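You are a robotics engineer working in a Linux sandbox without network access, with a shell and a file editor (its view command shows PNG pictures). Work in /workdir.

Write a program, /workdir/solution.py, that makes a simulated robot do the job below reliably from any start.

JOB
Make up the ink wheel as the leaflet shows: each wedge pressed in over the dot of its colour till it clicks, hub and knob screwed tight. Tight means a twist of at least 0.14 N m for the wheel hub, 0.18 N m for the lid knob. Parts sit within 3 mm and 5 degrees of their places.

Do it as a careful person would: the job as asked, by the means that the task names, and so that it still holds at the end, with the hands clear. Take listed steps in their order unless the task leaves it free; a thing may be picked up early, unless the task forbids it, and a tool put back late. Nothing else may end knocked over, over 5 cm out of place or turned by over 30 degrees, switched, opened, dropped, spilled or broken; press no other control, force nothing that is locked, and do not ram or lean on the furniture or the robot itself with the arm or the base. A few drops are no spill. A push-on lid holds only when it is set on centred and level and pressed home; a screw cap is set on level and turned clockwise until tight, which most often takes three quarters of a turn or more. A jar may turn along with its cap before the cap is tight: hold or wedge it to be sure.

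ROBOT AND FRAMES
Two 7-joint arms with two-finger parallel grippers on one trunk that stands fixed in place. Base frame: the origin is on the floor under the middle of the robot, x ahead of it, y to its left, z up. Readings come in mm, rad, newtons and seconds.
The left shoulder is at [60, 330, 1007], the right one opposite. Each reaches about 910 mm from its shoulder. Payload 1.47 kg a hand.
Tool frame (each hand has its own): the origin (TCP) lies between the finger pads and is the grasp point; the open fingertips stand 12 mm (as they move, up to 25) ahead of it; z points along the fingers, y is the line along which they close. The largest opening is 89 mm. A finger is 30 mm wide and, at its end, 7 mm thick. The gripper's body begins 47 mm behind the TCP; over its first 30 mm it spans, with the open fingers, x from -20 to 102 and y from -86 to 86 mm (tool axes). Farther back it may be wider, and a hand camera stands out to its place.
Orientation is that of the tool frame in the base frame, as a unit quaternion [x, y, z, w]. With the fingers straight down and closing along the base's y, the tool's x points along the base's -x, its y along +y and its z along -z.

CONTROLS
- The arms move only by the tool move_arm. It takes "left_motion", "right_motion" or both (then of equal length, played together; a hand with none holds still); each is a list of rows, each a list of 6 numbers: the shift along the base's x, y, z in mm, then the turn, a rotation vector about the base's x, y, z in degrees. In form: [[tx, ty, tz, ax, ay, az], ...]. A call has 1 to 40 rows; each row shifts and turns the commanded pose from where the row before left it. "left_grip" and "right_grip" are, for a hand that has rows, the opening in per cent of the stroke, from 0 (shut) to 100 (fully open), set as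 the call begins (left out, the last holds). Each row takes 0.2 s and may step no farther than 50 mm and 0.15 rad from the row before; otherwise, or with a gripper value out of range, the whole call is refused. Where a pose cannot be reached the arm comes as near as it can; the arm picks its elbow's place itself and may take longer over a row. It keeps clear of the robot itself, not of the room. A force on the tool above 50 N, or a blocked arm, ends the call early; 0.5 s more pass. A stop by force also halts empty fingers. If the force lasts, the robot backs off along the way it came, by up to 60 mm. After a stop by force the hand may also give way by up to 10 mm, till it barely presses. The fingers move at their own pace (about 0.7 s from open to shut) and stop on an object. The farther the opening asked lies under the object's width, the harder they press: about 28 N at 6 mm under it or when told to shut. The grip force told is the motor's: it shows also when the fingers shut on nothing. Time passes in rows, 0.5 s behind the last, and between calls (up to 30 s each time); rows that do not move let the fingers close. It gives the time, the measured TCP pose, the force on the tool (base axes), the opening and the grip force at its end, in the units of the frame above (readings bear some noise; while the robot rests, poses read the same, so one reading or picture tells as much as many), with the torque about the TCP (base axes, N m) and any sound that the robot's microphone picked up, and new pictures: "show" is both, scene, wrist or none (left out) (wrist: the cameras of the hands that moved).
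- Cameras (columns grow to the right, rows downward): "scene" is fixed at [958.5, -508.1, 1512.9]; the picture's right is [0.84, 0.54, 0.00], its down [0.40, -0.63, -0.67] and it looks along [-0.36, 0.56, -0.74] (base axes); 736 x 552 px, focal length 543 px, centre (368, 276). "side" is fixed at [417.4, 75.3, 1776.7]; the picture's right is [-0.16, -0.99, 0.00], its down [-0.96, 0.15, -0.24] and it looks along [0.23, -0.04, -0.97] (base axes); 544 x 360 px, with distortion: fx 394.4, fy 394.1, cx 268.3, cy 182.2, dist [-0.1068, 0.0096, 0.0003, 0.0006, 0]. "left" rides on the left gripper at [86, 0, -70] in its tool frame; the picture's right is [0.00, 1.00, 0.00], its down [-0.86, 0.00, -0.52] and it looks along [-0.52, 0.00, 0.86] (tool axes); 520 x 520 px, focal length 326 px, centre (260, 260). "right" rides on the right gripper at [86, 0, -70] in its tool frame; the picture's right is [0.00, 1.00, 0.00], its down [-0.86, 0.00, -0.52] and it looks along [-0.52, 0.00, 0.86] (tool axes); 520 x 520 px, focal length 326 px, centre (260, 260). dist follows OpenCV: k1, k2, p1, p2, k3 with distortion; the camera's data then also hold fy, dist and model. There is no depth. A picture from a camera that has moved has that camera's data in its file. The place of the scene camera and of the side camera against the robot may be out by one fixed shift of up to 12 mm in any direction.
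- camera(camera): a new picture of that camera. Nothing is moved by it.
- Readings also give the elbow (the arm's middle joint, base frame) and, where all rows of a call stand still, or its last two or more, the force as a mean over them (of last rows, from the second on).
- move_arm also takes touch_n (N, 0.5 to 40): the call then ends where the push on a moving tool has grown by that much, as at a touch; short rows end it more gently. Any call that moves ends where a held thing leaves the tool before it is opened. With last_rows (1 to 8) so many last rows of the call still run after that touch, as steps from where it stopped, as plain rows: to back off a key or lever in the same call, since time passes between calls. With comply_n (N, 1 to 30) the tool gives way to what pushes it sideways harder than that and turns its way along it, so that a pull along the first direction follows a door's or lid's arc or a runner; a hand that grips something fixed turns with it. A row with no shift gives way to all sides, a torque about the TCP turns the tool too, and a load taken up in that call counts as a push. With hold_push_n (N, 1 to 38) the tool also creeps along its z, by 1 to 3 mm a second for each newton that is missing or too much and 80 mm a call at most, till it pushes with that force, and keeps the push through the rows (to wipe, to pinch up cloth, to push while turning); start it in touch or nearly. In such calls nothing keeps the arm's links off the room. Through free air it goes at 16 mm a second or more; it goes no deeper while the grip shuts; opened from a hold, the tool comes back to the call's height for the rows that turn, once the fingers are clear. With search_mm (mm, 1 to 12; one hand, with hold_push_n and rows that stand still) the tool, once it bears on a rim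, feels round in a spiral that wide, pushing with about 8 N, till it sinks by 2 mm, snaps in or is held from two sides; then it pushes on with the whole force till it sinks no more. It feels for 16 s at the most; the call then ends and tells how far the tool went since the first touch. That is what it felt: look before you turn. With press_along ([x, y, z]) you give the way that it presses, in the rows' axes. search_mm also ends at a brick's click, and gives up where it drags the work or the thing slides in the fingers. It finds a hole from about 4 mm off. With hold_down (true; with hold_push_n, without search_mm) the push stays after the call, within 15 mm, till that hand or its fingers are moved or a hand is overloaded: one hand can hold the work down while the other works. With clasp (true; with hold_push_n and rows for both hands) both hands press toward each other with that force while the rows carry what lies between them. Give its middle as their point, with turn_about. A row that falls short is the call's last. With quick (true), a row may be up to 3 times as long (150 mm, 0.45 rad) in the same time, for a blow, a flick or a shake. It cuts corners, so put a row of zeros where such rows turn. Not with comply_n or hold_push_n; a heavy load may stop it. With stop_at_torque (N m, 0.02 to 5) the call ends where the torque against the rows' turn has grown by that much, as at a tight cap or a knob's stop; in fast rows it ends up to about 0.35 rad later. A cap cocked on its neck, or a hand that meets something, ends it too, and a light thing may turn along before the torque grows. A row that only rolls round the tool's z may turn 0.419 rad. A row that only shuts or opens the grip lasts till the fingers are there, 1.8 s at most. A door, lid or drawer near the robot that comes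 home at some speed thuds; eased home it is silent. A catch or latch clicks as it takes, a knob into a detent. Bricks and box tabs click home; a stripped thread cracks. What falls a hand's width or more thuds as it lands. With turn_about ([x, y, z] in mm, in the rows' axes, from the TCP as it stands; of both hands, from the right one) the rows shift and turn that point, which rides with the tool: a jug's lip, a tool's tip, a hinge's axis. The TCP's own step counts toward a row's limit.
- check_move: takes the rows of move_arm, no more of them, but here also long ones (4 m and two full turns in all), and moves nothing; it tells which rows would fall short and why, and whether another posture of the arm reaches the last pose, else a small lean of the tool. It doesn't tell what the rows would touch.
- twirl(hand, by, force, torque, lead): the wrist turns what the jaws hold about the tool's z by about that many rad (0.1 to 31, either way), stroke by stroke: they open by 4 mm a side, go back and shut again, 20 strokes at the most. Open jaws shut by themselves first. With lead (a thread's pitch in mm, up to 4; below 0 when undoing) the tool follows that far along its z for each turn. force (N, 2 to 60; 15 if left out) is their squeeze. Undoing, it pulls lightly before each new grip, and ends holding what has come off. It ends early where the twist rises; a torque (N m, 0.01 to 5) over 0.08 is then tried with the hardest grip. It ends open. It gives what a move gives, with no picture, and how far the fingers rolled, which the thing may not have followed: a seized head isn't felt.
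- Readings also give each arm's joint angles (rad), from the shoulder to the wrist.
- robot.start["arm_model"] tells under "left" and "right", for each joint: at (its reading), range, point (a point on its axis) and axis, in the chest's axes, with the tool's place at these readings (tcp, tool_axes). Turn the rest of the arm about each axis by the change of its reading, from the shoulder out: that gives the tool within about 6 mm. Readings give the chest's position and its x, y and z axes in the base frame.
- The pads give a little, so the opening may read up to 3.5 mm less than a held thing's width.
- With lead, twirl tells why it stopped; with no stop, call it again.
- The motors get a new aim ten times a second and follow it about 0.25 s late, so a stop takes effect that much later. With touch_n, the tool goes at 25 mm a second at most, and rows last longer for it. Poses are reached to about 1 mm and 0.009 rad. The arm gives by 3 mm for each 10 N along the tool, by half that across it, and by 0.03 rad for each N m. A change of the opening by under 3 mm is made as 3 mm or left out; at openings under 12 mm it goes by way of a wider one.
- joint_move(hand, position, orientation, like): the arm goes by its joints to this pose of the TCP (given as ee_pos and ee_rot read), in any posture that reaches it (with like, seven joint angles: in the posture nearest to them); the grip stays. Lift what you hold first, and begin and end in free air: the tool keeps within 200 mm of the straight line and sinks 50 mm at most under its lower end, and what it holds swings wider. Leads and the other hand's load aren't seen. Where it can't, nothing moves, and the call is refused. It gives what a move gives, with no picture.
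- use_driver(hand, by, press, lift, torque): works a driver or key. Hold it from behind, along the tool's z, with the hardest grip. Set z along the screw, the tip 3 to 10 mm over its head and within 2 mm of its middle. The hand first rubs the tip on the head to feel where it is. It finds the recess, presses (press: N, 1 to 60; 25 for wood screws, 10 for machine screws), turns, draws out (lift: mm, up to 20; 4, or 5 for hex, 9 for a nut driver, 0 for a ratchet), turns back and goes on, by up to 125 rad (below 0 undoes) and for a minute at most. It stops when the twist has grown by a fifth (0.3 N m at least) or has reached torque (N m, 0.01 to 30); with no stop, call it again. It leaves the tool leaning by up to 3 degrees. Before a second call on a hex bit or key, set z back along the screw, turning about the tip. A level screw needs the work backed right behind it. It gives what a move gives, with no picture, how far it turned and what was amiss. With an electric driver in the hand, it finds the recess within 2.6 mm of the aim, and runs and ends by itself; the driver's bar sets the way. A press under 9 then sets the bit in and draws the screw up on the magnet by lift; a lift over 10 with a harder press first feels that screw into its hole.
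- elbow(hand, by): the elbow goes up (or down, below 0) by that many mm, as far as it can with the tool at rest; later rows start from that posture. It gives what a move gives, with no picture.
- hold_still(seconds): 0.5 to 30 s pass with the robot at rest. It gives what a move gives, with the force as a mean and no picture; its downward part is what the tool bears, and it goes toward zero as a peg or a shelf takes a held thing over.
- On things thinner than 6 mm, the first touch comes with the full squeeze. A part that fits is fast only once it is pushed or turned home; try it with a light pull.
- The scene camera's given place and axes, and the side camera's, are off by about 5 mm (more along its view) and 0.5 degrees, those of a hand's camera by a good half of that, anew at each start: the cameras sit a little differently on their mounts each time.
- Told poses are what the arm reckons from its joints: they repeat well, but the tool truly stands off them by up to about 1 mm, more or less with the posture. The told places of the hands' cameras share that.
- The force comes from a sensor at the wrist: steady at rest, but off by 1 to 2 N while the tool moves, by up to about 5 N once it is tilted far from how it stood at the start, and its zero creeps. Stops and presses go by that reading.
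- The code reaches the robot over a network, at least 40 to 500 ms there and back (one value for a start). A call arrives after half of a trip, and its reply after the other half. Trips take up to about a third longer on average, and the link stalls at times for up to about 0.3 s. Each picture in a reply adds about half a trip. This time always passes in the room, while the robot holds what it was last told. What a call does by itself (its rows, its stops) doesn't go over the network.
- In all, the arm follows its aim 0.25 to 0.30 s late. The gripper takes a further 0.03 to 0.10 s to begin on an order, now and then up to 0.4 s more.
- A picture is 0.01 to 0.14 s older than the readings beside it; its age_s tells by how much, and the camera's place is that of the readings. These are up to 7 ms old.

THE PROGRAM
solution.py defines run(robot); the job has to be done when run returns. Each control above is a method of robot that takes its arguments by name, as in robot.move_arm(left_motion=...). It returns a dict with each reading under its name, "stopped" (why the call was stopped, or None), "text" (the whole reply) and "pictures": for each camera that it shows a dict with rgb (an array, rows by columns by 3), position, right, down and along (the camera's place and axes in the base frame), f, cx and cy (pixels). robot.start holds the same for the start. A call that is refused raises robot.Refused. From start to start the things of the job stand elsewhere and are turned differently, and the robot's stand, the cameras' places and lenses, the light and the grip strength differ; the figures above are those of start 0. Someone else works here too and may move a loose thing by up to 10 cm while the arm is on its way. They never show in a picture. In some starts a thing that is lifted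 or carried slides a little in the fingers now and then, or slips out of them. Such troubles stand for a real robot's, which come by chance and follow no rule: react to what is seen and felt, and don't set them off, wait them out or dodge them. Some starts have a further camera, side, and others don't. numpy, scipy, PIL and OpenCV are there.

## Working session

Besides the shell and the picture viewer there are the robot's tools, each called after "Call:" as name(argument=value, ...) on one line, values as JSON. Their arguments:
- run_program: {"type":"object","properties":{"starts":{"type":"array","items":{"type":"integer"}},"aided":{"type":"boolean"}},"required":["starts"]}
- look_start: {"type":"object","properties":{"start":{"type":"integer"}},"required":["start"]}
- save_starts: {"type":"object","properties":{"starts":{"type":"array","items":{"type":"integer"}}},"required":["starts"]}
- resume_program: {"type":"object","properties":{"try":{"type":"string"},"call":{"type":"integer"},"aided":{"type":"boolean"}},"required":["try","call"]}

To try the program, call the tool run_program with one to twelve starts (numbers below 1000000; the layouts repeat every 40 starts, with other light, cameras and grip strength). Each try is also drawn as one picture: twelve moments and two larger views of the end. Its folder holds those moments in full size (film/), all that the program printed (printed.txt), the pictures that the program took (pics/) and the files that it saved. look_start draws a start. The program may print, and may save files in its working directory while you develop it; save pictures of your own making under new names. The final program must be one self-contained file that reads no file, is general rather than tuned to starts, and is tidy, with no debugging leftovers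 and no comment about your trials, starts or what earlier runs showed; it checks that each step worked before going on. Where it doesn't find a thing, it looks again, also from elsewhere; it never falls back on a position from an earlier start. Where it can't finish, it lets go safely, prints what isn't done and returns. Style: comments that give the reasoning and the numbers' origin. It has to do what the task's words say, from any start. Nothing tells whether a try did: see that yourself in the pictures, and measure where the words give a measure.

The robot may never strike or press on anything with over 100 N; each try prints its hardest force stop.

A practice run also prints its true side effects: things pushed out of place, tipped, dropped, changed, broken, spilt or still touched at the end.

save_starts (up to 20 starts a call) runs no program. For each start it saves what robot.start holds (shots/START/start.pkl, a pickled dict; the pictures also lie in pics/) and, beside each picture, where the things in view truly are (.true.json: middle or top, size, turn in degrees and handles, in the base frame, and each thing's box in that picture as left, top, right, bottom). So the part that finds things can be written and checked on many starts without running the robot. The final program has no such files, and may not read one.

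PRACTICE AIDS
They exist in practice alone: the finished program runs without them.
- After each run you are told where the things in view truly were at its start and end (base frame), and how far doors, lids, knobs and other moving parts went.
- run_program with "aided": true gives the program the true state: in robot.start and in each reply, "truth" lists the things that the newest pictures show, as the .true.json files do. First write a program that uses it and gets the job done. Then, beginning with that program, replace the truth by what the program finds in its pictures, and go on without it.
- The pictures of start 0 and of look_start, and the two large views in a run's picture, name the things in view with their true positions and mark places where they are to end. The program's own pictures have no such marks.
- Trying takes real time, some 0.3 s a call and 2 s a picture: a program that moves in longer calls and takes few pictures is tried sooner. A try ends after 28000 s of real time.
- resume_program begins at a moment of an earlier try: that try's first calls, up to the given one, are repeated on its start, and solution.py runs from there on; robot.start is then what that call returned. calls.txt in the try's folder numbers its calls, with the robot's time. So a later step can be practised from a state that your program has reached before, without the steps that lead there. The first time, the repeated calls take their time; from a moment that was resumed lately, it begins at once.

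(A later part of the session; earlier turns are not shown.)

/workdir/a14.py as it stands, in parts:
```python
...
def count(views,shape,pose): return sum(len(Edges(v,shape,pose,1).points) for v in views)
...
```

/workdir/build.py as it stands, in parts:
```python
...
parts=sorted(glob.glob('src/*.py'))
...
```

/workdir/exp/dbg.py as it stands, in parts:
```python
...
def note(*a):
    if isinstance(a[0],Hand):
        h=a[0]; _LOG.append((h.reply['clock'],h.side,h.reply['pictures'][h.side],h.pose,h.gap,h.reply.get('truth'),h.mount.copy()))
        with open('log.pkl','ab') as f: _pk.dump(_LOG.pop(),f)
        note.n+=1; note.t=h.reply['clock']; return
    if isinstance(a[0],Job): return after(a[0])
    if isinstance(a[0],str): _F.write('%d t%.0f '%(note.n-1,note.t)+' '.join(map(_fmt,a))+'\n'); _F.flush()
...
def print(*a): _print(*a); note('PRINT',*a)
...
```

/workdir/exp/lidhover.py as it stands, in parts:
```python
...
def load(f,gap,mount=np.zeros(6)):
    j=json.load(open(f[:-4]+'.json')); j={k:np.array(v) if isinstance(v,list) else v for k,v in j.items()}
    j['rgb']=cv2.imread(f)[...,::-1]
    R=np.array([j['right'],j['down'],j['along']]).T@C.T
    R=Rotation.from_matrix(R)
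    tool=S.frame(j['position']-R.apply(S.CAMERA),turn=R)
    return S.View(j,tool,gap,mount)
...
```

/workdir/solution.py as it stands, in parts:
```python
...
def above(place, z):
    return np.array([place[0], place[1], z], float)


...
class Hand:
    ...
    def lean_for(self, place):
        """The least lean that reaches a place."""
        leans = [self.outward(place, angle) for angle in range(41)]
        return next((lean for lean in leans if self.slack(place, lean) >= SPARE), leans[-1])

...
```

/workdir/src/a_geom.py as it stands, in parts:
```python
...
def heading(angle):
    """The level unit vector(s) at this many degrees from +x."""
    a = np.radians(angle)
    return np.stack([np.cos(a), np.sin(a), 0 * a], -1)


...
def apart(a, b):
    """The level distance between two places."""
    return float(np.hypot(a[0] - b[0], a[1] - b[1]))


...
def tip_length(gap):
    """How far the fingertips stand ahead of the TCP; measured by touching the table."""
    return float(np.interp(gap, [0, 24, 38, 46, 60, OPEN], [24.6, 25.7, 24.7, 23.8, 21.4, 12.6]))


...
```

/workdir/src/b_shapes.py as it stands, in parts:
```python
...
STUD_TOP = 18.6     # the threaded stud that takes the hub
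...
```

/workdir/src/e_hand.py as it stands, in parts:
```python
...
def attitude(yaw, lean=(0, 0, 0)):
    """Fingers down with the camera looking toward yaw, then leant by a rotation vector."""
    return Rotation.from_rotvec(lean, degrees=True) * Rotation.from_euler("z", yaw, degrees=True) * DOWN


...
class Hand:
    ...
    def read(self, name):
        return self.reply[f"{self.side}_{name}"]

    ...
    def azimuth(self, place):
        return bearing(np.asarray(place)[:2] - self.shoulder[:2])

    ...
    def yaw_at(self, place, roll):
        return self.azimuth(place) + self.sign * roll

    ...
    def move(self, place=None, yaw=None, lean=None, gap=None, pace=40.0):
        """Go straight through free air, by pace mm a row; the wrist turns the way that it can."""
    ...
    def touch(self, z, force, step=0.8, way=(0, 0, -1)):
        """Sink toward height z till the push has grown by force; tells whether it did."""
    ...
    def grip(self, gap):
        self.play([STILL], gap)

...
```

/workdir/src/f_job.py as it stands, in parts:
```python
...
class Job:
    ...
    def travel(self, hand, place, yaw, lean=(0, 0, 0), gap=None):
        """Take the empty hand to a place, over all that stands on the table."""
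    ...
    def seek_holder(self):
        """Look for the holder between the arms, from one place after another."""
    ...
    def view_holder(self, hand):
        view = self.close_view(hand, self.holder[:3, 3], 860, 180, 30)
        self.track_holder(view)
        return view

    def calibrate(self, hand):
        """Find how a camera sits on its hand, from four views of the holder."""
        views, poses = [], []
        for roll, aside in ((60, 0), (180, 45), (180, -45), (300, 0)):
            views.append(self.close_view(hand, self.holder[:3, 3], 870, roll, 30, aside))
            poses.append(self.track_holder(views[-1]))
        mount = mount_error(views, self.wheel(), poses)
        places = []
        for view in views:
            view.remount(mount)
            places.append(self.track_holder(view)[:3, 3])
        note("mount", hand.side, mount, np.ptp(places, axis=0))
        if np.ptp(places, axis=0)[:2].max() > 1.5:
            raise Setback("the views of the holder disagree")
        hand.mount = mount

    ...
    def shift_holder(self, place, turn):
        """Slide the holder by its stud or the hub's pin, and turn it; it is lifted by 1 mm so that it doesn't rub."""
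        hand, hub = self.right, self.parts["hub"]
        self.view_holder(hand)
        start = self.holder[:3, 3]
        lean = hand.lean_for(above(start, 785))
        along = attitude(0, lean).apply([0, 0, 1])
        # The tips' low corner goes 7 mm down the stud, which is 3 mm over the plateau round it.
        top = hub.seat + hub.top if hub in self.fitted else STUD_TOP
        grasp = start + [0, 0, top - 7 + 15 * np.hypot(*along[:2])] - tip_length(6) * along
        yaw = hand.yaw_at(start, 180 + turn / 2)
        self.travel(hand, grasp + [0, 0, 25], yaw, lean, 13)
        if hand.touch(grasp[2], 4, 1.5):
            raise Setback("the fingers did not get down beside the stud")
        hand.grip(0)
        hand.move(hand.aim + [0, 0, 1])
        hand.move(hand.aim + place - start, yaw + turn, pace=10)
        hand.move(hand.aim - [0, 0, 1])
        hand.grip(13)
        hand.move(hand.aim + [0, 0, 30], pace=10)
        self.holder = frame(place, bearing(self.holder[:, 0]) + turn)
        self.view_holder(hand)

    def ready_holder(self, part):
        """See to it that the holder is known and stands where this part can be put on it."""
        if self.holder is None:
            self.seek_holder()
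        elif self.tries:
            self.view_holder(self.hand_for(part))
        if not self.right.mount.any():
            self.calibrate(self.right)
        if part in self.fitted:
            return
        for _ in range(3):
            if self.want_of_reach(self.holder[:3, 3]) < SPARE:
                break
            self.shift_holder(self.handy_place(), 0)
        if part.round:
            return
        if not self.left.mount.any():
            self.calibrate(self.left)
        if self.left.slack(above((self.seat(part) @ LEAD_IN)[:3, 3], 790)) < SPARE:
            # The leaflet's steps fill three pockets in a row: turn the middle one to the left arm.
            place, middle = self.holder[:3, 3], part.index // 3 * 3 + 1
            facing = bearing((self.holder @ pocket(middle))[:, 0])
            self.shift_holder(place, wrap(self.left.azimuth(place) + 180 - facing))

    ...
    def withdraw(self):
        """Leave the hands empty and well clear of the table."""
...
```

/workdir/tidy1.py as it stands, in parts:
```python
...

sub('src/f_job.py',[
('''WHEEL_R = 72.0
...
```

Call:
run_program(starts=[211,213,217,222,229,230,234,236,239,251,267,280])

```text
start 211: the program ran to its end; ended at 1573 s after 702 calls; force stops 0; side effects: none; picture: runs/037_start211/film.png
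truly, at the start (base frame, mm): round pad holder middle [731.0, -104.0, 759.0], turned 106.0 degrees; ink wedge middle [676.0, 243.0, 765.0], turned -98.0 degrees; ink wedge middle [765.0, 205.0, 765.0], turned -53.0 degrees; ink wedge middle [677.0, 71.0, 765.0], turned 139.0 degrees; ink wedge middle [770.0, 327.0, 765.0], turned 22.0 degrees; ink wedge middle [747.0, 67.0, 765.0], turned -26.0 degrees; ink wedge middle [660.0, 157.0, 765.0], turned 139.0 degrees; ink wedge middle [755.0, 266.0, 765.0], turned -38.0 degrees; ink wedge middle [678.0, 310.0, 765.0], turned 7.0 degrees; ink wedge middle [749.0, 144.0, 765.0], turned 52.0 degrees; wheel lid middle [682.0, -463.0, 773.0], turned 158.0 degrees; wheel hub middle [744.0, -271.0, 781.0], turned -88.0 degrees; lid knob middle [691.0, -312.0, 764.0], turned 67.0 degrees
truly, at the end (base frame, mm): round pad holder middle [672.0, -61.0, 759.0], turned -67.0 degrees; ink wedge middle [711.0, -44.0, 765.0], turned -67.0 degrees; ink wedge middle [719.0, -76.0, 765.0], turned -67.0 degrees; ink wedge middle [699.0, -97.0, 765.0], turned -67.0 degrees; ink wedge middle [662.0, -109.0, 765.0], turned -67.0 degrees; ink wedge middle [641.0, -97.0, 765.0], turned -66.0 degrees; ink wedge middle [624.0, -58.0, 765.0], turned -67.0 degrees; ink wedge middle [630.0, -34.0, 765.0], turned -67.0 degrees; ink wedge middle [664.0, -17.0, 765.0], turned -67.0 degrees; ink wedge middle [693.0, -16.0, 765.0], turned -66.0 degrees; wheel lid middle [672.0, -61.0, 783.0], turned -145.0 degrees; wheel hub middle [672.0, -61.0, 786.0], turned -53.0 degrees; lid knob middle [672.0, -61.0, 810.0], turned 95.0 degrees; lid tray middle [705.0, -382.0, 755.0], turned -88.0 degrees; ink wedge tray middle [717.0, 213.0, 755.0],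 turned -93.0 degrees
red wedge: the fingers did not close on it
The ink wheel is made up.

start 213: the program ran to its end; ended at 1527 s after 684 calls; force stops 0; side effects: none; picture: runs/037_start213/film.png
truly, at the start (base frame, mm): round pad holder middle [738.0, 74.0, 759.0], turned 11.0 degrees; ink wedge middle [658.0, 375.0, 765.0], turned -87.0 degrees; ink wedge middle [753.0, 355.0, 765.0], turned -42.0 degrees; ink wedge middle [686.0, 216.0, 765.0], turned -95.0 degrees; ink wedge middle [734.0, 475.0, 765.0], turned 33.0 degrees; ink wedge middle [767.0, 238.0, 765.0], turned 78.0 degrees; ink wedge middle [662.0, 315.0, 765.0], turned -57.0 degrees; ink wedge middle [731.0, 412.0, 765.0], turned -27.0 degrees; ink wedge middle [662.0, 480.0, 765.0], turned -108.0 degrees; ink wedge middle [748.0, 291.0, 765.0], turned 63.0 degrees; wheel lid middle [684.0, -271.0, 773.0], turned -66.0 degrees; wheel hub middle [718.0, -67.0, 781.0], turned -20.0 degrees; lid knob middle [626.0, -120.0, 764.0], turned 149.0 degrees; ink wedge tray middle [704.0, 353.0, 755.0], turned -82.0 degrees; lid tray middle [704.0, -195.0, 755.0], turned -89.0 degrees
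truly, at the end (base frame, mm): round pad holder middle [650.0, 53.0, 759.0], turned -48.0 degrees; ink wedge middle [682.0, 82.0, 765.0], turned -48.0 degrees; ink wedge middle [700.0, 54.0, 765.0], turned -48.0 degrees; ink wedge middle [687.0, 28.0, 765.0], turned -48.0 degrees; ink wedge middle [657.0, 5.0, 765.0], turned -48.0 degrees; ink wedge middle [633.0, 9.0, 765.0], turned -48.0 degrees; ink wedge middle [604.0, 40.0, 765.0], turned -48.0 degrees; ink wedge middle [602.0, 65.0, 765.0], turned -48.0 degrees; ink wedge middle [629.0, 93.0, 765.0], turned -48.0 degrees; ink wedge middle [656.0, 103.0, 765.0], turned -48.0 degrees; wheel lid middle [651.0, 54.0, 783.0], turned -21.0 degrees; wheel hub middle [650.0, 53.0, 786.0], turned -6.0 degrees; lid knob middle [650.0, 53.0, 810.0], turned 163.0 degrees; ink wedge tray middle [704.0, 353.0, 755.0], turned -82.0 degrees; lid tray middle [705.0, -195.0, 755.0], turned -89.0 degrees
yellow wedge: it slipped out of the fingers
yellow wedge: the holder is not where it was
yellow wedge: it slipped out of the fingers
yellow wedge: the holder is not where it was
yellow wedge: it slipped out of the fingers
yellow wedge: the holder is not where it was
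The ink wheel is made up.

start 217: the program ran to its end; ended at 1397 s after 653 calls; force stops 0; side effects: none; picture: runs/037_start217/film.png
truly, at the start (base frame, mm): round pad holder middle [735.0, -17.0, 759.0], turned 24.0 degrees; ink wedge middle [677.0, 362.0, 765.0], turned -98.0 degrees; ink wedge middle [765.0, 323.0, 765.0], turned -54.0 degrees; ink wedge middle [662.0, 217.0, 765.0], turned -106.0 degrees; ink wedge middle [772.0, 444.0, 765.0], turned 21.0 degrees; ink wedge middle [756.0, 206.0, 765.0], turned 66.0 degrees; ink wedge middle [637.0, 281.0, 765.0], turned 177.0 degrees; ink wedge middle [756.0, 384.0, 765.0], turned -39.0 degrees; ink wedge middle [669.0, 445.0, 765.0], turned -105.0 degrees; ink wedge middle [748.0, 262.0, 765.0], turned 51.0 degrees; wheel lid middle [683.0, -365.0, 773.0], turned 18.0 degrees; wheel hub middle [746.0, -194.0, 781.0], turned -93.0 degrees; lid knob middle [686.0, -204.0, 764.0], turned 157.0 degrees; lid tray middle [698.0, -301.0, 755.0], turned -93.0 degrees
truly, at the end (base frame, mm): round pad holder middle [683.0, -26.0, 759.0], turned -78.0 degrees; ink wedge middle [725.0, -17.0, 765.0], turned -78.0 degrees; ink wedge middle [727.0, -51.0, 765.0], turned -78.0 degrees; ink wedge middle [703.0, -67.0, 765.0], turned -78.0 degrees; ink wedge middle [665.0, -72.0, 765.0], turned -78.0 degrees; ink wedge middle [646.0, -56.0, 765.0], turned -78.0 degrees; ink wedge middle [637.0, -15.0, 765.0], turned -78.0 degrees; ink wedge middle [648.0, 8.0, 765.0], turned -77.0 degrees; ink wedge middle [684.0, 18.0, 765.0], turned -78.0 degrees; ink wedge middle [713.0, 14.0, 765.0], turned -78.0 degrees; wheel lid middle [683.0, -26.0, 783.0], turned 68.0 degrees;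 wheel hub middle [683.0, -26.0, 786.0], turned -76.0 degrees; lid knob middle [683.0, -26.0, 810.0], turned 177.0 degrees; lid tray middle [698.0, -301.0, 755.0], turned -93.0 degrees; ink wedge tray middle [717.0, 332.0, 755.0], turned -94.0 degrees
The ink wheel is made up.

start 222: the program ran to its end; ended at 1386 s after 711 calls; force stops 0; side effects: none; picture: runs/037_start222/film.png
truly, at the start (base frame, mm): round pad holder middle [554.0, -130.0, 759.0], turned -99.0 degrees; ink wedge middle [482.0, 169.0, 765.0], turned -95.0 degrees; ink wedge middle [573.0, 136.0, 765.0], turned -50.0 degrees; ink wedge middle [478.0, 30.0, 765.0], turned 24.0 degrees; ink wedge middle [602.0, 273.0, 765.0], turned 65.0 degrees; ink wedge middle [571.0, 18.0, 765.0], turned 70.0 degrees; ink wedge middle [477.0, 109.0, 765.0], turned -65.0 degrees; ink wedge middle [559.0, 196.0, 765.0], turned -35.0 degrees; ink wedge middle [449.0, 260.0, 765.0], turned -174.0 degrees; ink wedge middle [560.0, 73.0, 765.0], turned 55.0 degrees; wheel lid middle [549.0, -459.0, 773.0], turned -95.0 degrees; wheel hub middle [630.0, -337.0, 781.0], turned -12.0 degrees; lid knob middle [486.0, -342.0, 764.0], turned 160.0 degrees; ink wedge tray middle [524.0, 141.0, 755.0], turned -90.0 degrees; lid tray middle [552.0, -424.0, 755.0], turned -95.0 degrees
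truly, at the end (base frame, mm): round pad holder middle [564.0, -129.0, 759.0], turned -113.0 degrees; ink wedge middle [603.0, -146.0, 765.0], turned -113.0 degrees; ink wedge middle [585.0, -174.0, 765.0], turned -113.0 degrees; ink wedge middle [557.0, -173.0, 765.0], turned -113.0 degrees; ink wedge middle [523.0, -156.0, 765.0], turned -113.0 degrees; ink wedge middle [516.0, -132.0, 765.0], turned -114.0 degrees; ink wedge middle [533.0, -93.0, 765.0], turned -113.0 degrees; ink wedge middle [554.0, -81.0, 765.0], turned -113.0 degrees; ink wedge middle [591.0, -93.0, 765.0], turned -113.0 degrees; ink wedge middle [611.0, -113.0, 765.0], turned -113.0 degrees; wheel lid middle [564.0, -129.0, 783.0], turned -60.0 degrees; wheel hub middle [564.0, -129.0, 786.0], turned -11.0 degrees; lid knob middle [564.0, -129.0, 810.0], turned -145.0 degrees; lid tray middle [552.0, -424.0, 755.0], turned -95.0 degrees; ink wedge tray middle [524.0, 141.0, 755.0], turned -90.0 degrees; rocker blotter middle [730.0, -565.0, 778.0], turned -84.0 degrees
lid knob: the fingers did not close on it
The ink wheel is made up.

start 229: the program ran to its end; ended at 1544 s after 673 calls; force stops 0; side effects: none; picture: runs/037_start229/film.png
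truly, at the start (base frame, mm): round pad holder middle [699.0, -3.0, 759.0], turned 86.0 degrees; ink wedge middle [644.0, 308.0, 765.0], turned -93.0 degrees; ink wedge middle [737.0, 279.0, 765.0], turned -48.0 degrees; ink wedge middle [618.0, 179.0, 765.0], turned 28.0 degrees; ink wedge middle [706.0, 421.0, 765.0], turned 115.0 degrees; ink wedge middle [739.0, 162.0, 765.0], turned 72.0 degrees; ink wedge middle [617.0, 240.0, 765.0], turned -89.0 degrees; ink wedge middle [721.0, 339.0, 765.0], turned -33.0 degrees; ink wedge middle [618.0, 409.0, 765.0], turned -65.0 degrees; ink wedge middle [726.0, 216.0, 765.0], turned 57.0 degrees; wheel lid middle [707.0, -318.0, 773.0], turned 99.0 degrees; wheel hub middle [738.0, -163.0, 781.0], turned -30.0 degrees; lid knob middle [584.0, -258.0, 759.0], turned 112.0 degrees
truly, at the end (base frame, mm): round pad holder middle [679.0, -5.0, 759.0], turned -111.0 degrees; ink wedge middle [719.0, -20.0, 765.0], turned -111.0 degrees; ink wedge middle [702.0, -49.0, 765.0], turned -111.0 degrees; ink wedge middle [674.0, -50.0, 765.0], turned -110.0 degrees; ink wedge middle [639.0, -34.0, 765.0], turned -111.0 degrees; ink wedge middle [631.0, -10.0, 765.0], turned -111.0 degrees; ink wedge middle [646.0, 30.0, 765.0], turned -111.0 degrees; ink wedge middle [668.0, 43.0, 765.0], turned -111.0 degrees; ink wedge middle [704.0, 32.0, 765.0], turned -111.0 degrees; ink wedge middle [726.0, 13.0, 765.0], turned -111.0 degrees; wheel lid middle [679.0, -6.0, 783.0], turned 106.0 degrees; wheel hub middle [679.0, -5.0, 786.0], turned -48.0 degrees; lid knob middle [679.0, -5.0, 810.0], turned -172.0 degrees; ink wedge tray middle [688.0, 282.0, 755.0], turned -88.0 degrees; lid tray middle [713.0, -293.0, 755.0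], turned -87.0 degrees
lid knob: the fingers landed on something
lid knob: the fingers landed on something
The ink wheel is made up.

start 230: the program ran to its end; ended at 1481 s after 709 calls; force stops 0; side effects: none; picture: runs/037_start230/film.png
truly, at the start (base frame, mm): round pad holder middle [639.0, -73.0, 759.0], turned -103.0 degrees; ink wedge middle [507.0, 316.0, 765.0], turned 116.0 degrees; ink wedge middle [624.0, 263.0, 765.0], turned -53.0 degrees; ink wedge middle [530.0, 177.0, 765.0], turned -8.0 degrees; ink wedge middle [630.0, 384.0, 765.0], turned 22.0 degrees; ink wedge middle [642.0, 128.0, 765.0], turned -85.0 degrees; ink wedge middle [527.0, 243.0, 765.0], turned -68.0 degrees; ink wedge middle [614.0, 324.0, 765.0], turned -38.0 degrees; ink wedge middle [496.0, 409.0, 765.0], turned 120.0 degrees; ink wedge middle [607.0, 201.0, 765.0], turned 52.0 degrees; wheel lid middle [537.0, -444.0, 773.0], turned -35.0 degrees; wheel hub middle [597.0, -269.0, 781.0], turned -32.0 degrees; lid knob middle [463.0, -271.0, 764.0], turned -147.0 degrees; ink wedge tray middle [575.0, 271.0, 755.0], turned -93.0 degrees; lid tray middle [524.0, -362.0, 755.0], turned -91.0 degrees
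truly, at the end (base frame, mm): round pad holder middle [640.0, -70.0, 759.0], turned -75.0 degrees; ink wedge middle [682.0, -59.0, 765.0], turned -75.0 degrees; ink wedge middle [685.0, -92.0, 765.0], turned -75.0 degrees; ink wedge middle [662.0, -109.0, 765.0], turned -75.0 degrees; ink wedge middle [624.0, -116.0, 765.0], turned -75.0 degrees; ink wedge middle [604.0, -101.0, 765.0], turned -75.0 degrees; ink wedge middle [594.0, -60.0, 765.0], turned -76.0 degrees; ink wedge middle [604.0, -37.0, 765.0], turned -75.0 degrees; ink wedge middle [640.0, -25.0, 765.0], turned -75.0 degrees; ink wedge middle [668.0, -29.0, 765.0], turned -75.0 degrees; wheel lid middle [640.0, -71.0, 783.0], turned 29.0 degrees; wheel hub middle [640.0, -70.0, 786.0], turned -3.0 degrees; lid knob middle [640.0, -70.0, 810.0], turned -119.0 degrees; lid tray middle [524.0, -362.0, 755.0], turned -91.0 degrees; ink wedge tray middle [575.0, 271.0, 755.0], turned -93.0 degrees; rocker blotter middle [730.0, -465.0, 778.0], turned -84.0 degrees
truly, parts that move: seal press die slides from 0 (shut) to 4 (open) mm: -0 at the start, -0 to -0 on the way, -0 at the end
green wedge: it slipped out of the fingers
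pink wedge: it slipped out of the fingers
pink wedge: it slipped out of the fingers
The ink wheel is made up.

start 234: the program ran to its end; ended at 1255 s after 623 calls; force stops 0; side effects: none; picture: runs/037_start234/film.png
truly, at the start (base frame, mm): round pad holder middle [635.0, -73.0, 759.0], turned 24.0 degrees; ink wedge middle [554.0, 279.0, 765.0], turned -179.0 degrees; ink wedge middle [671.0, 217.0, 765.0], turned -61.0 degrees; ink wedge middle [565.0, 144.0, 765.0], turned -16.0 degrees; ink wedge middle [707.0, 349.0, 765.0], turned 102.0 degrees; ink wedge middle [646.0, 102.0, 765.0], turned 59.0 degrees; ink wedge middle [572.0, 210.0, 765.0], turned -76.0 degrees; ink wedge middle [669.0, 279.0, 765.0], turned -46.0 degrees; ink wedge middle [585.0, 340.0, 765.0], turned -76.0 degrees; ink wedge middle [645.0, 158.0, 765.0], turned 44.0 degrees; wheel lid middle [602.0, -450.0, 773.0], turned -175.0 degrees; wheel hub middle [542.0, -310.0, 781.0], turned 77.0 degrees; lid knob middle [489.0, -476.0, 764.0], turned -17.0 degrees; ink wedge tray middle [624.0, 231.0, 755.0], turned -101.0 degrees; lid tray middle [576.0, -417.0, 755.0], turned -91.0 degrees
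truly, at the end (base frame, mm): round pad holder middle [641.0, -69.0, 759.0], turned -75.0 degrees; ink wedge middle [682.0, -58.0, 765.0], turned -75.0 degrees; ink wedge middle [685.0, -91.0, 765.0], turned -74.0 degrees; ink wedge middle [662.0, -109.0, 765.0], turned -75.0 degrees; ink wedge middle [625.0, -116.0, 765.0], turned -75.0 degrees; ink wedge middle [605.0, -101.0, 765.0], turned -75.0 degrees; ink wedge middle [594.0, -60.0, 765.0], turned -75.0 degrees; ink wedge middle [603.0, -37.0, 765.0], turned -75.0 degrees; ink wedge middle [640.0, -24.0, 765.0], turned -75.0 degrees; ink wedge middle [668.0, -28.0, 765.0], turned -75.0 degrees; wheel lid middle [640.0, -70.0, 783.0], turned -113.0 degrees; wheel hub middle [641.0, -69.0, 786.0], turned 109.0 degrees; lid knob middle [641.0, -69.0, 810.0], turned 36.0 degrees; lid tray middle [576.0, -417.0, 755.0], turned -91.0 degrees; ink wedge tray middle [624.0, 231.0, 755.0], turned -101.0 degrees
truly, parts that move: seal press die slides from 0 (shut) to 4 (open) mm: -0 at the start, -0 to -0 on the way, -0 at the end
The ink wheel is made up.

start 236: the program ran to its end; ended at 1386 s after 626 calls; force stops 0; side effects: none; picture: runs/037_start236/film.png
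truly, at the start (base frame, mm): round pad holder middle [691.0, -43.0, 759.0], turned -72.0 degrees; ink wedge middle [610.0, 269.0, 765.0], turned -96.0 degrees; ink wedge middle [700.0, 234.0, 765.0], turned -51.0 degrees; ink wedge middle [570.0, 103.0, 765.0], turned 24.0 degrees; ink wedge middle [702.0, 355.0, 765.0], turned 24.0 degrees; ink wedge middle [695.0, 116.0, 765.0], turned 69.0 degrees; ink wedge middle [604.0, 210.0, 765.0], turned -66.0 degrees; ink wedge middle [689.0, 294.0, 765.0], turned -36.0 degrees; ink wedge middle [600.0, 365.0, 765.0], turned 102.0 degrees; ink wedge middle [686.0, 172.0, 765.0], turned 54.0 degrees; wheel lid middle [636.0, -405.0, 773.0], turned 125.0 degrees; wheel hub middle [651.0, -212.0, 781.0], turned -115.0 degrees; lid knob middle [557.0, -240.0, 764.0], turned -52.0 degrees; lid tray middle [653.0, -337.0, 755.0], turned -84.0 degrees
truly, at the end (base frame, mm): round pad holder middle [677.0, -42.0, 759.0], turned -59.0 degrees; ink wedge middle [714.0, -19.0, 765.0], turned -59.0 degrees; ink wedge middle [726.0, -50.0, 765.0], turned -59.0 degrees; ink wedge middle [709.0, -73.0, 765.0], turned -59.0 degrees; ink wedge middle [675.0, -91.0, 765.0], turned -59.0 degrees; ink wedge middle [651.0, -82.0, 765.0], turned -59.0 degrees; ink wedge middle [629.0, -46.0, 765.0], turned -59.0 degrees; ink wedge middle [632.0, -21.0, 765.0], turned -59.0 degrees; ink wedge middle [664.0, 1.0, 765.0], turned -59.0 degrees; ink wedge middle [692.0, 6.0, 765.0], turned -59.0 degrees; wheel lid middle [678.0, -42.0, 783.0], turned -164.0 degrees; wheel hub middle [677.0, -42.0, 786.0], turned -78.0 degrees; lid knob middle [677.0, -42.0, 810.0], turned -15.0 degrees; lid tray middle [653.0, -337.0, 755.0], turned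 -84.0 degrees; ink wedge tray middle [652.0, 240.0, 755.0], turned -91.0 degrees
The ink wheel is made up.

start 239: the program ran to its end; ended at 1504 s after 666 calls; force stops 0; side effects: none; picture: runs/037_start239/film.png
truly, at the start (base frame, mm): round pad holder middle [714.0, -81.0, 759.0], turned -162.0 degrees; ink wedge middle [582.0, 250.0, 765.0], turned -167.0 degrees; ink wedge middle [680.0, 196.0, 765.0], turned -50.0 degrees; ink wedge middle [593.0, 75.0, 765.0], turned 80.0 degrees; ink wedge middle [679.0, 317.0, 765.0], turned 25.0 degrees; ink wedge middle [678.0, 79.0, 765.0], turned 70.0 degrees; ink wedge middle [549.0, 143.0, 765.0], turned 57.0 degrees; ink wedge middle [667.0, 256.0, 765.0], turned -35.0 degrees; ink wedge middle [589.0, 326.0, 765.0], turned -40.0 degrees; ink wedge middle [667.0, 133.0, 765.0], turned 55.0 degrees; wheel lid middle [648.0, -458.0, 773.0], turned 50.0 degrees; wheel hub middle [639.0, -278.0, 781.0], turned 95.0 degrees; lid knob middle [581.0, -309.0, 764.0], turned 17.0 degrees; lid tray middle [646.0, -383.0, 755.0], turned -93.0 degrees
truly, at the end (base frame, mm): round pad holder middle [677.0, -49.0, 759.0], turned -75.0 degrees; ink wedge middle [719.0, -38.0, 765.0], turned -75.0 degrees; ink wedge middle [722.0, -71.0, 765.0], turned -75.0 degrees; ink wedge middle [699.0, -89.0, 765.0], turned -75.0 degrees; ink wedge middle [661.0, -96.0, 765.0], turned -75.0 degrees; ink wedge middle [641.0, -81.0, 765.0], turned -75.0 degrees; ink wedge middle [630.0, -40.0, 765.0], turned -75.0 degrees; ink wedge middle [640.0, -17.0, 765.0], turned -75.0 degrees; ink wedge middle [676.0, -4.0, 765.0], turned -75.0 degrees; ink wedge middle [705.0, -8.0, 765.0], turned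 -75.0 degrees; wheel lid middle [677.0, -49.0, 783.0], turned 104.0 degrees; wheel hub middle [677.0, -49.0, 786.0], turned 121.0 degrees; lid knob middle [677.0, -49.0, 810.0], turned 41.0 degrees; lid tray middle [646.0, -383.0, 755.0], turned -93.0 degrees; ink wedge tray middle [631.0, 201.0, 755.0], turned -90.0 degrees
green wedge: the fingers landed on something
The ink wheel is made up.

start 251: the program ran to its end; ended at 1705 s after 759 calls; force stops 0; side effects: none; picture: runs/037_start251/film.png
truly, at the start (base frame, mm): round pad holder middle [731.0, -104.0, 759.0], turned 106.0 degrees; ink wedge middle [676.0, 243.0, 765.0], turned -98.0 degrees; ink wedge middle [765.0, 206.0, 765.0], turned -53.0 degrees; ink wedge middle [677.0, 71.0, 765.0], turned 139.0 degrees; ink wedge middle [770.0, 327.0, 765.0], turned 22.0 degrees; ink wedge middle [747.0, 67.0, 765.0], turned -26.0 degrees; ink wedge middle [660.0, 157.0, 765.0], turned 139.0 degrees; ink wedge middle [755.0, 266.0, 765.0], turned -38.0 degrees; ink wedge middle [678.0, 310.0, 765.0], turned 7.0 degrees; ink wedge middle [749.0, 144.0, 765.0], turned 52.0 degrees; wheel lid middle [683.0, -463.0, 773.0], turned 158.0 degrees; wheel hub middle [744.0, -270.0, 781.0], turned -88.0 degrees; lid knob middle [691.0, -312.0, 764.0], turned 67.0 degrees
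truly, at the end (base frame, mm): round pad holder middle [669.0, -63.0, 759.0], turned -77.0 degrees; ink wedge middle [711.0, -54.0, 765.0], turned -77.0 degrees; ink wedge middle [713.0, -87.0, 765.0], turned -77.0 degrees; ink wedge middle [689.0, -103.0, 765.0], turned -77.0 degrees; ink wedge middle [651.0, -109.0, 765.0], turned -77.0 degrees; ink wedge middle [632.0, -94.0, 765.0], turned -77.0 degrees; ink wedge middle [622.0, -52.0, 765.0], turned -77.0 degrees; ink wedge middle [633.0, -30.0, 765.0], turned -77.0 degrees; ink wedge middle [670.0, -18.0, 765.0], turned -77.0 degrees; ink wedge middle [698.0, -23.0, 765.0], turned -77.0 degrees; wheel lid middle [668.0, -64.0, 783.0], turned -153.0 degrees; wheel hub middle [669.0, -63.0, 786.0], turned -63.0 degrees; lid knob middle [669.0, -63.0, 810.0], turned 87.0 degrees; lid tray middle [706.0, -382.0, 755.0], turned -88.0 degrees; ink wedge tray middle [717.0, 213.0, 755.0], turned -93.0 degrees
red wedge: it slipped out of the fingers
The ink wheel is made up.

start 267: the program ran to its end; ended at 1547 s after 695 calls; force stops 0; side effects: none; picture: runs/037_start267/film.png
truly, at the start (base frame, mm): round pad holder middle [656.0, -45.0, 759.0], turned -72.0 degrees; ink wedge middle [640.0, 311.0, 765.0], turned -91.0 degrees; ink wedge middle [733.0, 284.0, 765.0], turned -46.0 degrees; ink wedge middle [637.0, 152.0, 765.0], turned -45.0 degrees; ink wedge middle [723.0, 405.0, 765.0], turned 29.0 degrees; ink wedge middle [641.0, 464.0, 760.0], turned -123.0 degrees; ink wedge middle [617.0, 235.0, 765.0], turned -94.0 degrees; ink wedge middle [715.0, 344.0, 765.0], turned -31.0 degrees; ink wedge middle [633.0, 378.0, 765.0], turned 14.0 degrees; ink wedge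 middle [764.0, 163.0, 765.0], turned 129.0 degrees; wheel lid middle [615.0, -388.0, 773.0], turned -55.0 degrees; wheel hub middle [655.0, -209.0, 781.0], turned -71.0 degrees; lid knob middle [561.0, -202.0, 764.0], turned 177.0 degrees; lid tray middle [630.0, -346.0, 755.0], turned -89.0 degrees
truly, at the end (base frame, mm): round pad holder middle [661.0, -42.0, 759.0], turned -87.0 degrees; ink wedge middle [704.0, -40.0, 765.0], turned -87.0 degrees; ink wedge middle [700.0, -73.0, 765.0], turned -87.0 degrees; ink wedge middle [674.0, -85.0, 765.0], turned -87.0 degrees; ink wedge middle [636.0, -84.0, 765.0], turned -87.0 degrees; ink wedge middle [619.0, -66.0, 765.0], turned -87.0 degrees; ink wedge middle [617.0, -23.0, 765.0], turned -87.0 degrees; ink wedge middle [631.0, -3.0, 765.0], turned -87.0 degrees; ink wedge middle [669.0, 2.0, 765.0], turned -87.0 degrees; ink wedge middle [696.0, -7.0, 765.0], turned -86.0 degrees; wheel lid middle [661.0, -42.0, 783.0], turned -12.0 degrees; wheel hub middle [661.0, -42.0, 786.0], turned -62.0 degrees; lid knob middle [661.0, -42.0, 810.0], turned -170.0 degrees; lid tray middle [628.0, -347.0, 755.0], turned -88.0 degrees; ink wedge tray middle [684.0, 286.0, 755.0], turned -86.0 degrees
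yellow wedge: the fingers landed on something
The ink wheel is made up.

start 280: the program ran to its end; ended at 1314 s after 656 calls; force stops 0; side effects: none; picture: runs/037_start280/film.png
truly, at the start (base frame, mm): round pad holder middle [698.0, 12.0, 759.0], turned -85.0 degrees; ink wedge middle [637.0, 297.0, 765.0], turned -93.0 degrees; ink wedge middle [729.0, 266.0, 765.0], turned -48.0 degrees; ink wedge middle [608.0, 156.0, 765.0], turned 117.0 degrees; ink wedge middle [724.0, 387.0, 765.0], turned 27.0 degrees; ink wedge middle [730.0, 149.0, 765.0], turned 72.0 degrees; ink wedge middle [634.0, 237.0, 765.0], turned -63.0 degrees; ink wedge middle [714.0, 326.0, 765.0], turned -33.0 degrees; ink wedge middle [634.0, 364.0, 765.0], turned 12.0 degrees; ink wedge middle [717.0, 203.0, 765.0], turned 57.0 degrees; wheel lid middle [635.0, -287.0, 773.0], turned -86.0 degrees; wheel hub middle [681.0, -128.0, 781.0], turned 154.0 degrees; lid knob middle [568.0, -126.0, 764.0], turned 79.0 degrees; ink wedge tray middle [680.0, 270.0, 755.0], turned -88.0 degrees
truly, at the end (base frame, mm): round pad holder middle [684.0, 0.0, 759.0], turned -54.0 degrees; ink wedge middle [719.0, 25.0, 765.0], turned -54.0 degrees; ink wedge middle [734.0, -5.0, 765.0], turned -54.0 degrees; ink wedge middle [718.0, -29.0, 765.0], turned -54.0 degrees; ink wedge middle [686.0, -49.0, 765.0], turned -54.0 degrees; ink wedge middle [662.0, -43.0, 765.0], turned -54.0 degrees; ink wedge middle [637.0, -8.0, 765.0], turned -54.0 degrees; ink wedge middle [638.0, 17.0, 765.0], turned -54.0 degrees; ink wedge middle [667.0, 41.0, 765.0], turned -54.0 degrees; ink wedge middle [695.0, 48.0, 765.0], turned -54.0 degrees; wheel lid middle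 [684.0, 0.0, 783.0], turned -29.0 degrees; wheel hub middle [684.0, 0.0, 786.0], turned -172.0 degrees; lid knob middle [684.0, 0.0, 810.0], turned 104.0 degrees; lid tray middle [634.0, -261.0, 755.0], turned -85.0 degrees; ink wedge tray middle [680.0, 270.0, 755.0], turned -88.0 degrees
orange wedge: the fingers landed on something
The ink wheel is made up.
```

```bash
cd /workdir; cat > exp/sheet.py <<'E'
import cv2,glob,json,numpy as np,os,sys
d,a,b,out=sys.argv[1],int(sys.argv[2]),int(sys.argv[3]),sys.argv[4]
num=lambda f:int(os.path.basename(f).split('_')[0])
C=np.array([[0,1,0],[-0.857,0,-0.515],[-0.515,0,0.857]]).T
fs=[f for f in sorted(glob.glob(d+'/pics/*t.png'),key=num) if a<=num(f)<=b]
ims=[]
for f in fs:
    im=cv2.imread(f); j=json.load(open(f[:-4]+'.json'))
    R=np.array([j['right'],j['down'],j['along']]).T@C.T
    t=np.array(j['position'])-R@np.array([86.25,0,-69.9])
    im=np.clip(255*(im/255.)**0.8,0,255).astype(np.uint8)
    im=cv2.resize(im,(200,200),interpolation=cv2.INTER_AREA)
    cv2.putText(im,os.path.basename(f)[:5]+' %.0f %.0f %.0f'%tuple(t),(3,13),0,0.42,(0,255,255),1)
    ims.append(im)
while len(ims)%8: ims.append(np.zeros_like(ims[0]))
cv2.imwrite(out,np.vstack([np.hstack(ims[i:i+8]) for i in range(0,len(ims),8)]))
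print(len(fs))
E
python3 exp/sheet.py runs/037_start213 40 175 v/y213.png
```

```text
21
```

View /workdir/v/y213.png

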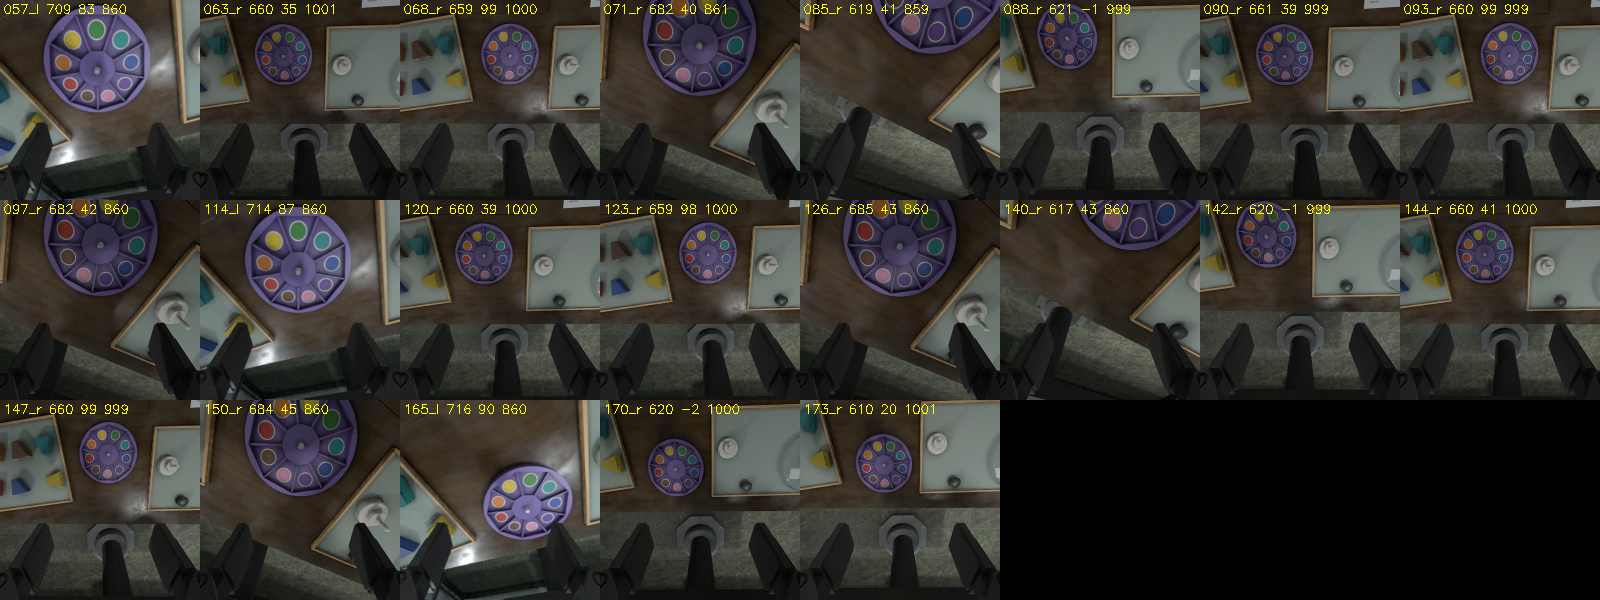

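```bash
cd /workdir && python3 - <<'E'
import solution as s, numpy as np, pickle, glob
class H(s.Hand):
    def __init__(h,sign): h.sign=sign; h.shoulder=np.array([60,330*sign,1007.])
L,R=H(1),H(-1)
for p in ([738,74],[735,-17],[737,-137],[697,51],[731,-104],[697,-146],[780,0],[800,80],[650,170]):
    print(p,[round(float(np.linalg.norm(h.lean_for(s.above(p,785))))) for h in (R,L)])
E
python3 exp/sheet.py runs/037_start230 190 400 v/y230.png; python3 exp/sheet.py runs/035_start165 190 330 v/y165.png
```

```text
[738, 74] [18, 2]
[735, -17] [7, 11]
[737, -137] [0, 28]
[697, 51] [7, 0]
[731, -104] [0, 21]
[697, -146] [0, 20]
[780, 0] [19, 19]
[800, 80] [37, 16]
[650, 170] [14, 0]
25
22
```

View /workdir/v/y230.png

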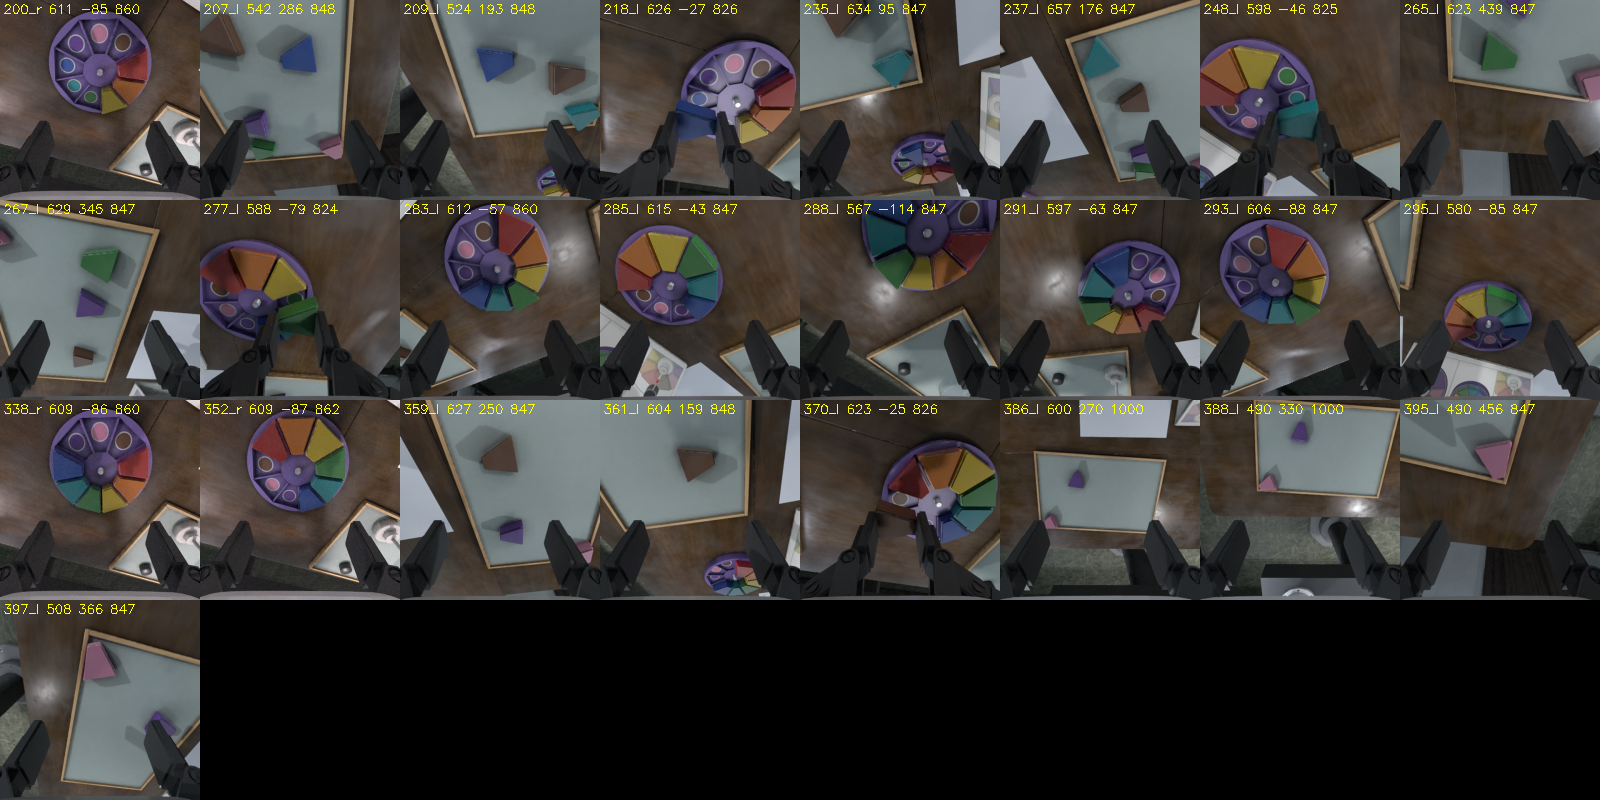

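```bash
cd /workdir && cp -r src src_v5 && python3 - <<'E'
p='src/f_job.py'
t=open(p).read()
def rep(old,new):
    global t
    assert t.count(old)==1,old
    t=t.replace(old,new)
rep('''        hand, hub = self.right, self.parts["hub"]
        self.view_holder(hand)
        start = self.holder[:3, 3]
        lean = hand.lean_for(above(start, 785))
        along = attitude(0, lean).apply([0, 0, 1])
        # The tips' low corner goes 7 mm down the stud, which is 3 mm over the plateau round it.
        top = hub.seat + hub.top if hub in self.fitted else STUD_TOP
        grasp = start + [0, 0, top - 7 + 15 * np.hypot(*along[:2])] - tip_length(6) * along
        yaw = hand.yaw_at(start, 180 + turn / 2)
        self.travel(hand, grasp + [0, 0, 25], yaw, lean, 13)
''','''        ends = [above(end, 785) for end in (self.holder[:3, 3], place)]
        leans = {hand: max(map(hand.lean_for, ends), key=np.linalg.norm) for hand in (self.right, self.left)}
        # The less a hand has to lean, the more of the stud it gets hold of.
        hand, lean = min(leans.items(), key=lambda entry: np.linalg.norm(entry[1]))
        self.calibrate(hand)
        self.view_holder(hand)
        start, hub = self.holder[:3, 3], self.parts["hub"]
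        top = hub.seat + hub.top if hub in self.fitted else STUD_TOP
        # The tips' low corner goes 7 mm down the stud, which is 3 mm over the plateau round it.
        # Leaning tips take the stud up to 8 mm toward that corner, so that they still cover 4 mm of it.
        along = attitude(0, lean).apply([0, 0, 1])
        slope = np.hypot(*along[:2])
        tips = start + [0, 0, top - 7 + 15 * slope] + min(8, 30 * slope) * heading(hand.azimuth(start))
        grasp, yaw = tips - tip_length(6) * along, hand.yaw_at(start, 180) - turn / 2
        self.travel(hand, grasp + [0, 0, 25], yaw, lean, 13)
''')
rep('''        hand.grip(0)
        hand.move(hand.aim + [0, 0, 1])
''','''        hand.grip(0)
        note("stud", hand.side, np.linalg.norm(lean), hand.gap, hand.place - grasp)
        hand.move(hand.aim + [0, 0, 1])
''')
rep('''        """Find how a camera sits on its hand, from four views of the holder."""
        views, poses = [], []
''','''        """Find how a camera sits on its hand, from four views of the holder, unless that is known."""
        if hand.mount.any():
            return
        views, poses = [], []
''')
rep('''        if not self.right.mount.any():
            self.calibrate(self.right)
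''','''        self.calibrate(self.right)
''')
rep('''        if not self.left.mount.any():
            self.calibrate(self.left)
''','''        self.calibrate(self.left)
''')
open(p,'w').write(t)
E
cat > exp/e16.py <<'E'
import inspect as _ins
def shift(self,hand,place,inset):
    self.calibrate(hand); self.view_holder(hand)
    start=self.holder[:3,3]
    lean=max((hand.lean_for(above(e,785)) for e in (start,place)),key=np.linalg.norm)
    along=attitude(0,lean).apply([0,0,1]); slope=np.hypot(*along[:2])
    tips=start+[0,0,STUD_TOP-7+15*slope]+inset*min(8,30*slope)*heading(hand.azimuth(start))
    grasp,yaw=tips-tip_length(6)*along,hand.yaw_at(start,180)
    self.travel(hand,grasp+[0,0,25],yaw,lean,13)
    t=hand.touch(grasp[2],4,1.5)
    hand.grip(0); g=hand.gap; e=hand.place-grasp
    msg=''
    try:
        hand.move(hand.aim+[0,0,1]); hand.move(hand.aim+place-start,yaw,pace=10); hand.move(hand.aim-[0,0,1])
    except Setback as s: msg=str(s)
    g2=hand.gap
    hand.grip(13); hand.move(hand.aim+[0,0,30],pace=10)
    self.holder=None; self.seek_holder()
    print('%s inset %d lean %.0f touch %d gap %.1f %.1f err %s miss %.0f %s'%(hand.side,inset,np.linalg.norm(lean),t,g,g2,np.round(e,1),apart(self.holder[:3,3],place),msg))
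def run(robot):
    job=Job(robot); job.seek_holder(); job.calibrate(job.right); job.calibrate(job.left)
    far=job.holder[:3,3].copy(); near=far+[-70,-15,0]
    for hand,inset in ((job.right,0),(job.right,1),(job.right,0),(job.right,1),(job.left,1)):
        shift(job,hand,near,inset)
        shift(job,job.left if far[1]>0 else job.right,far,1)
    job.withdraw()
E
python3 build.py exp/dbg.py exp/e16.py
```

```text
1714 lines
```

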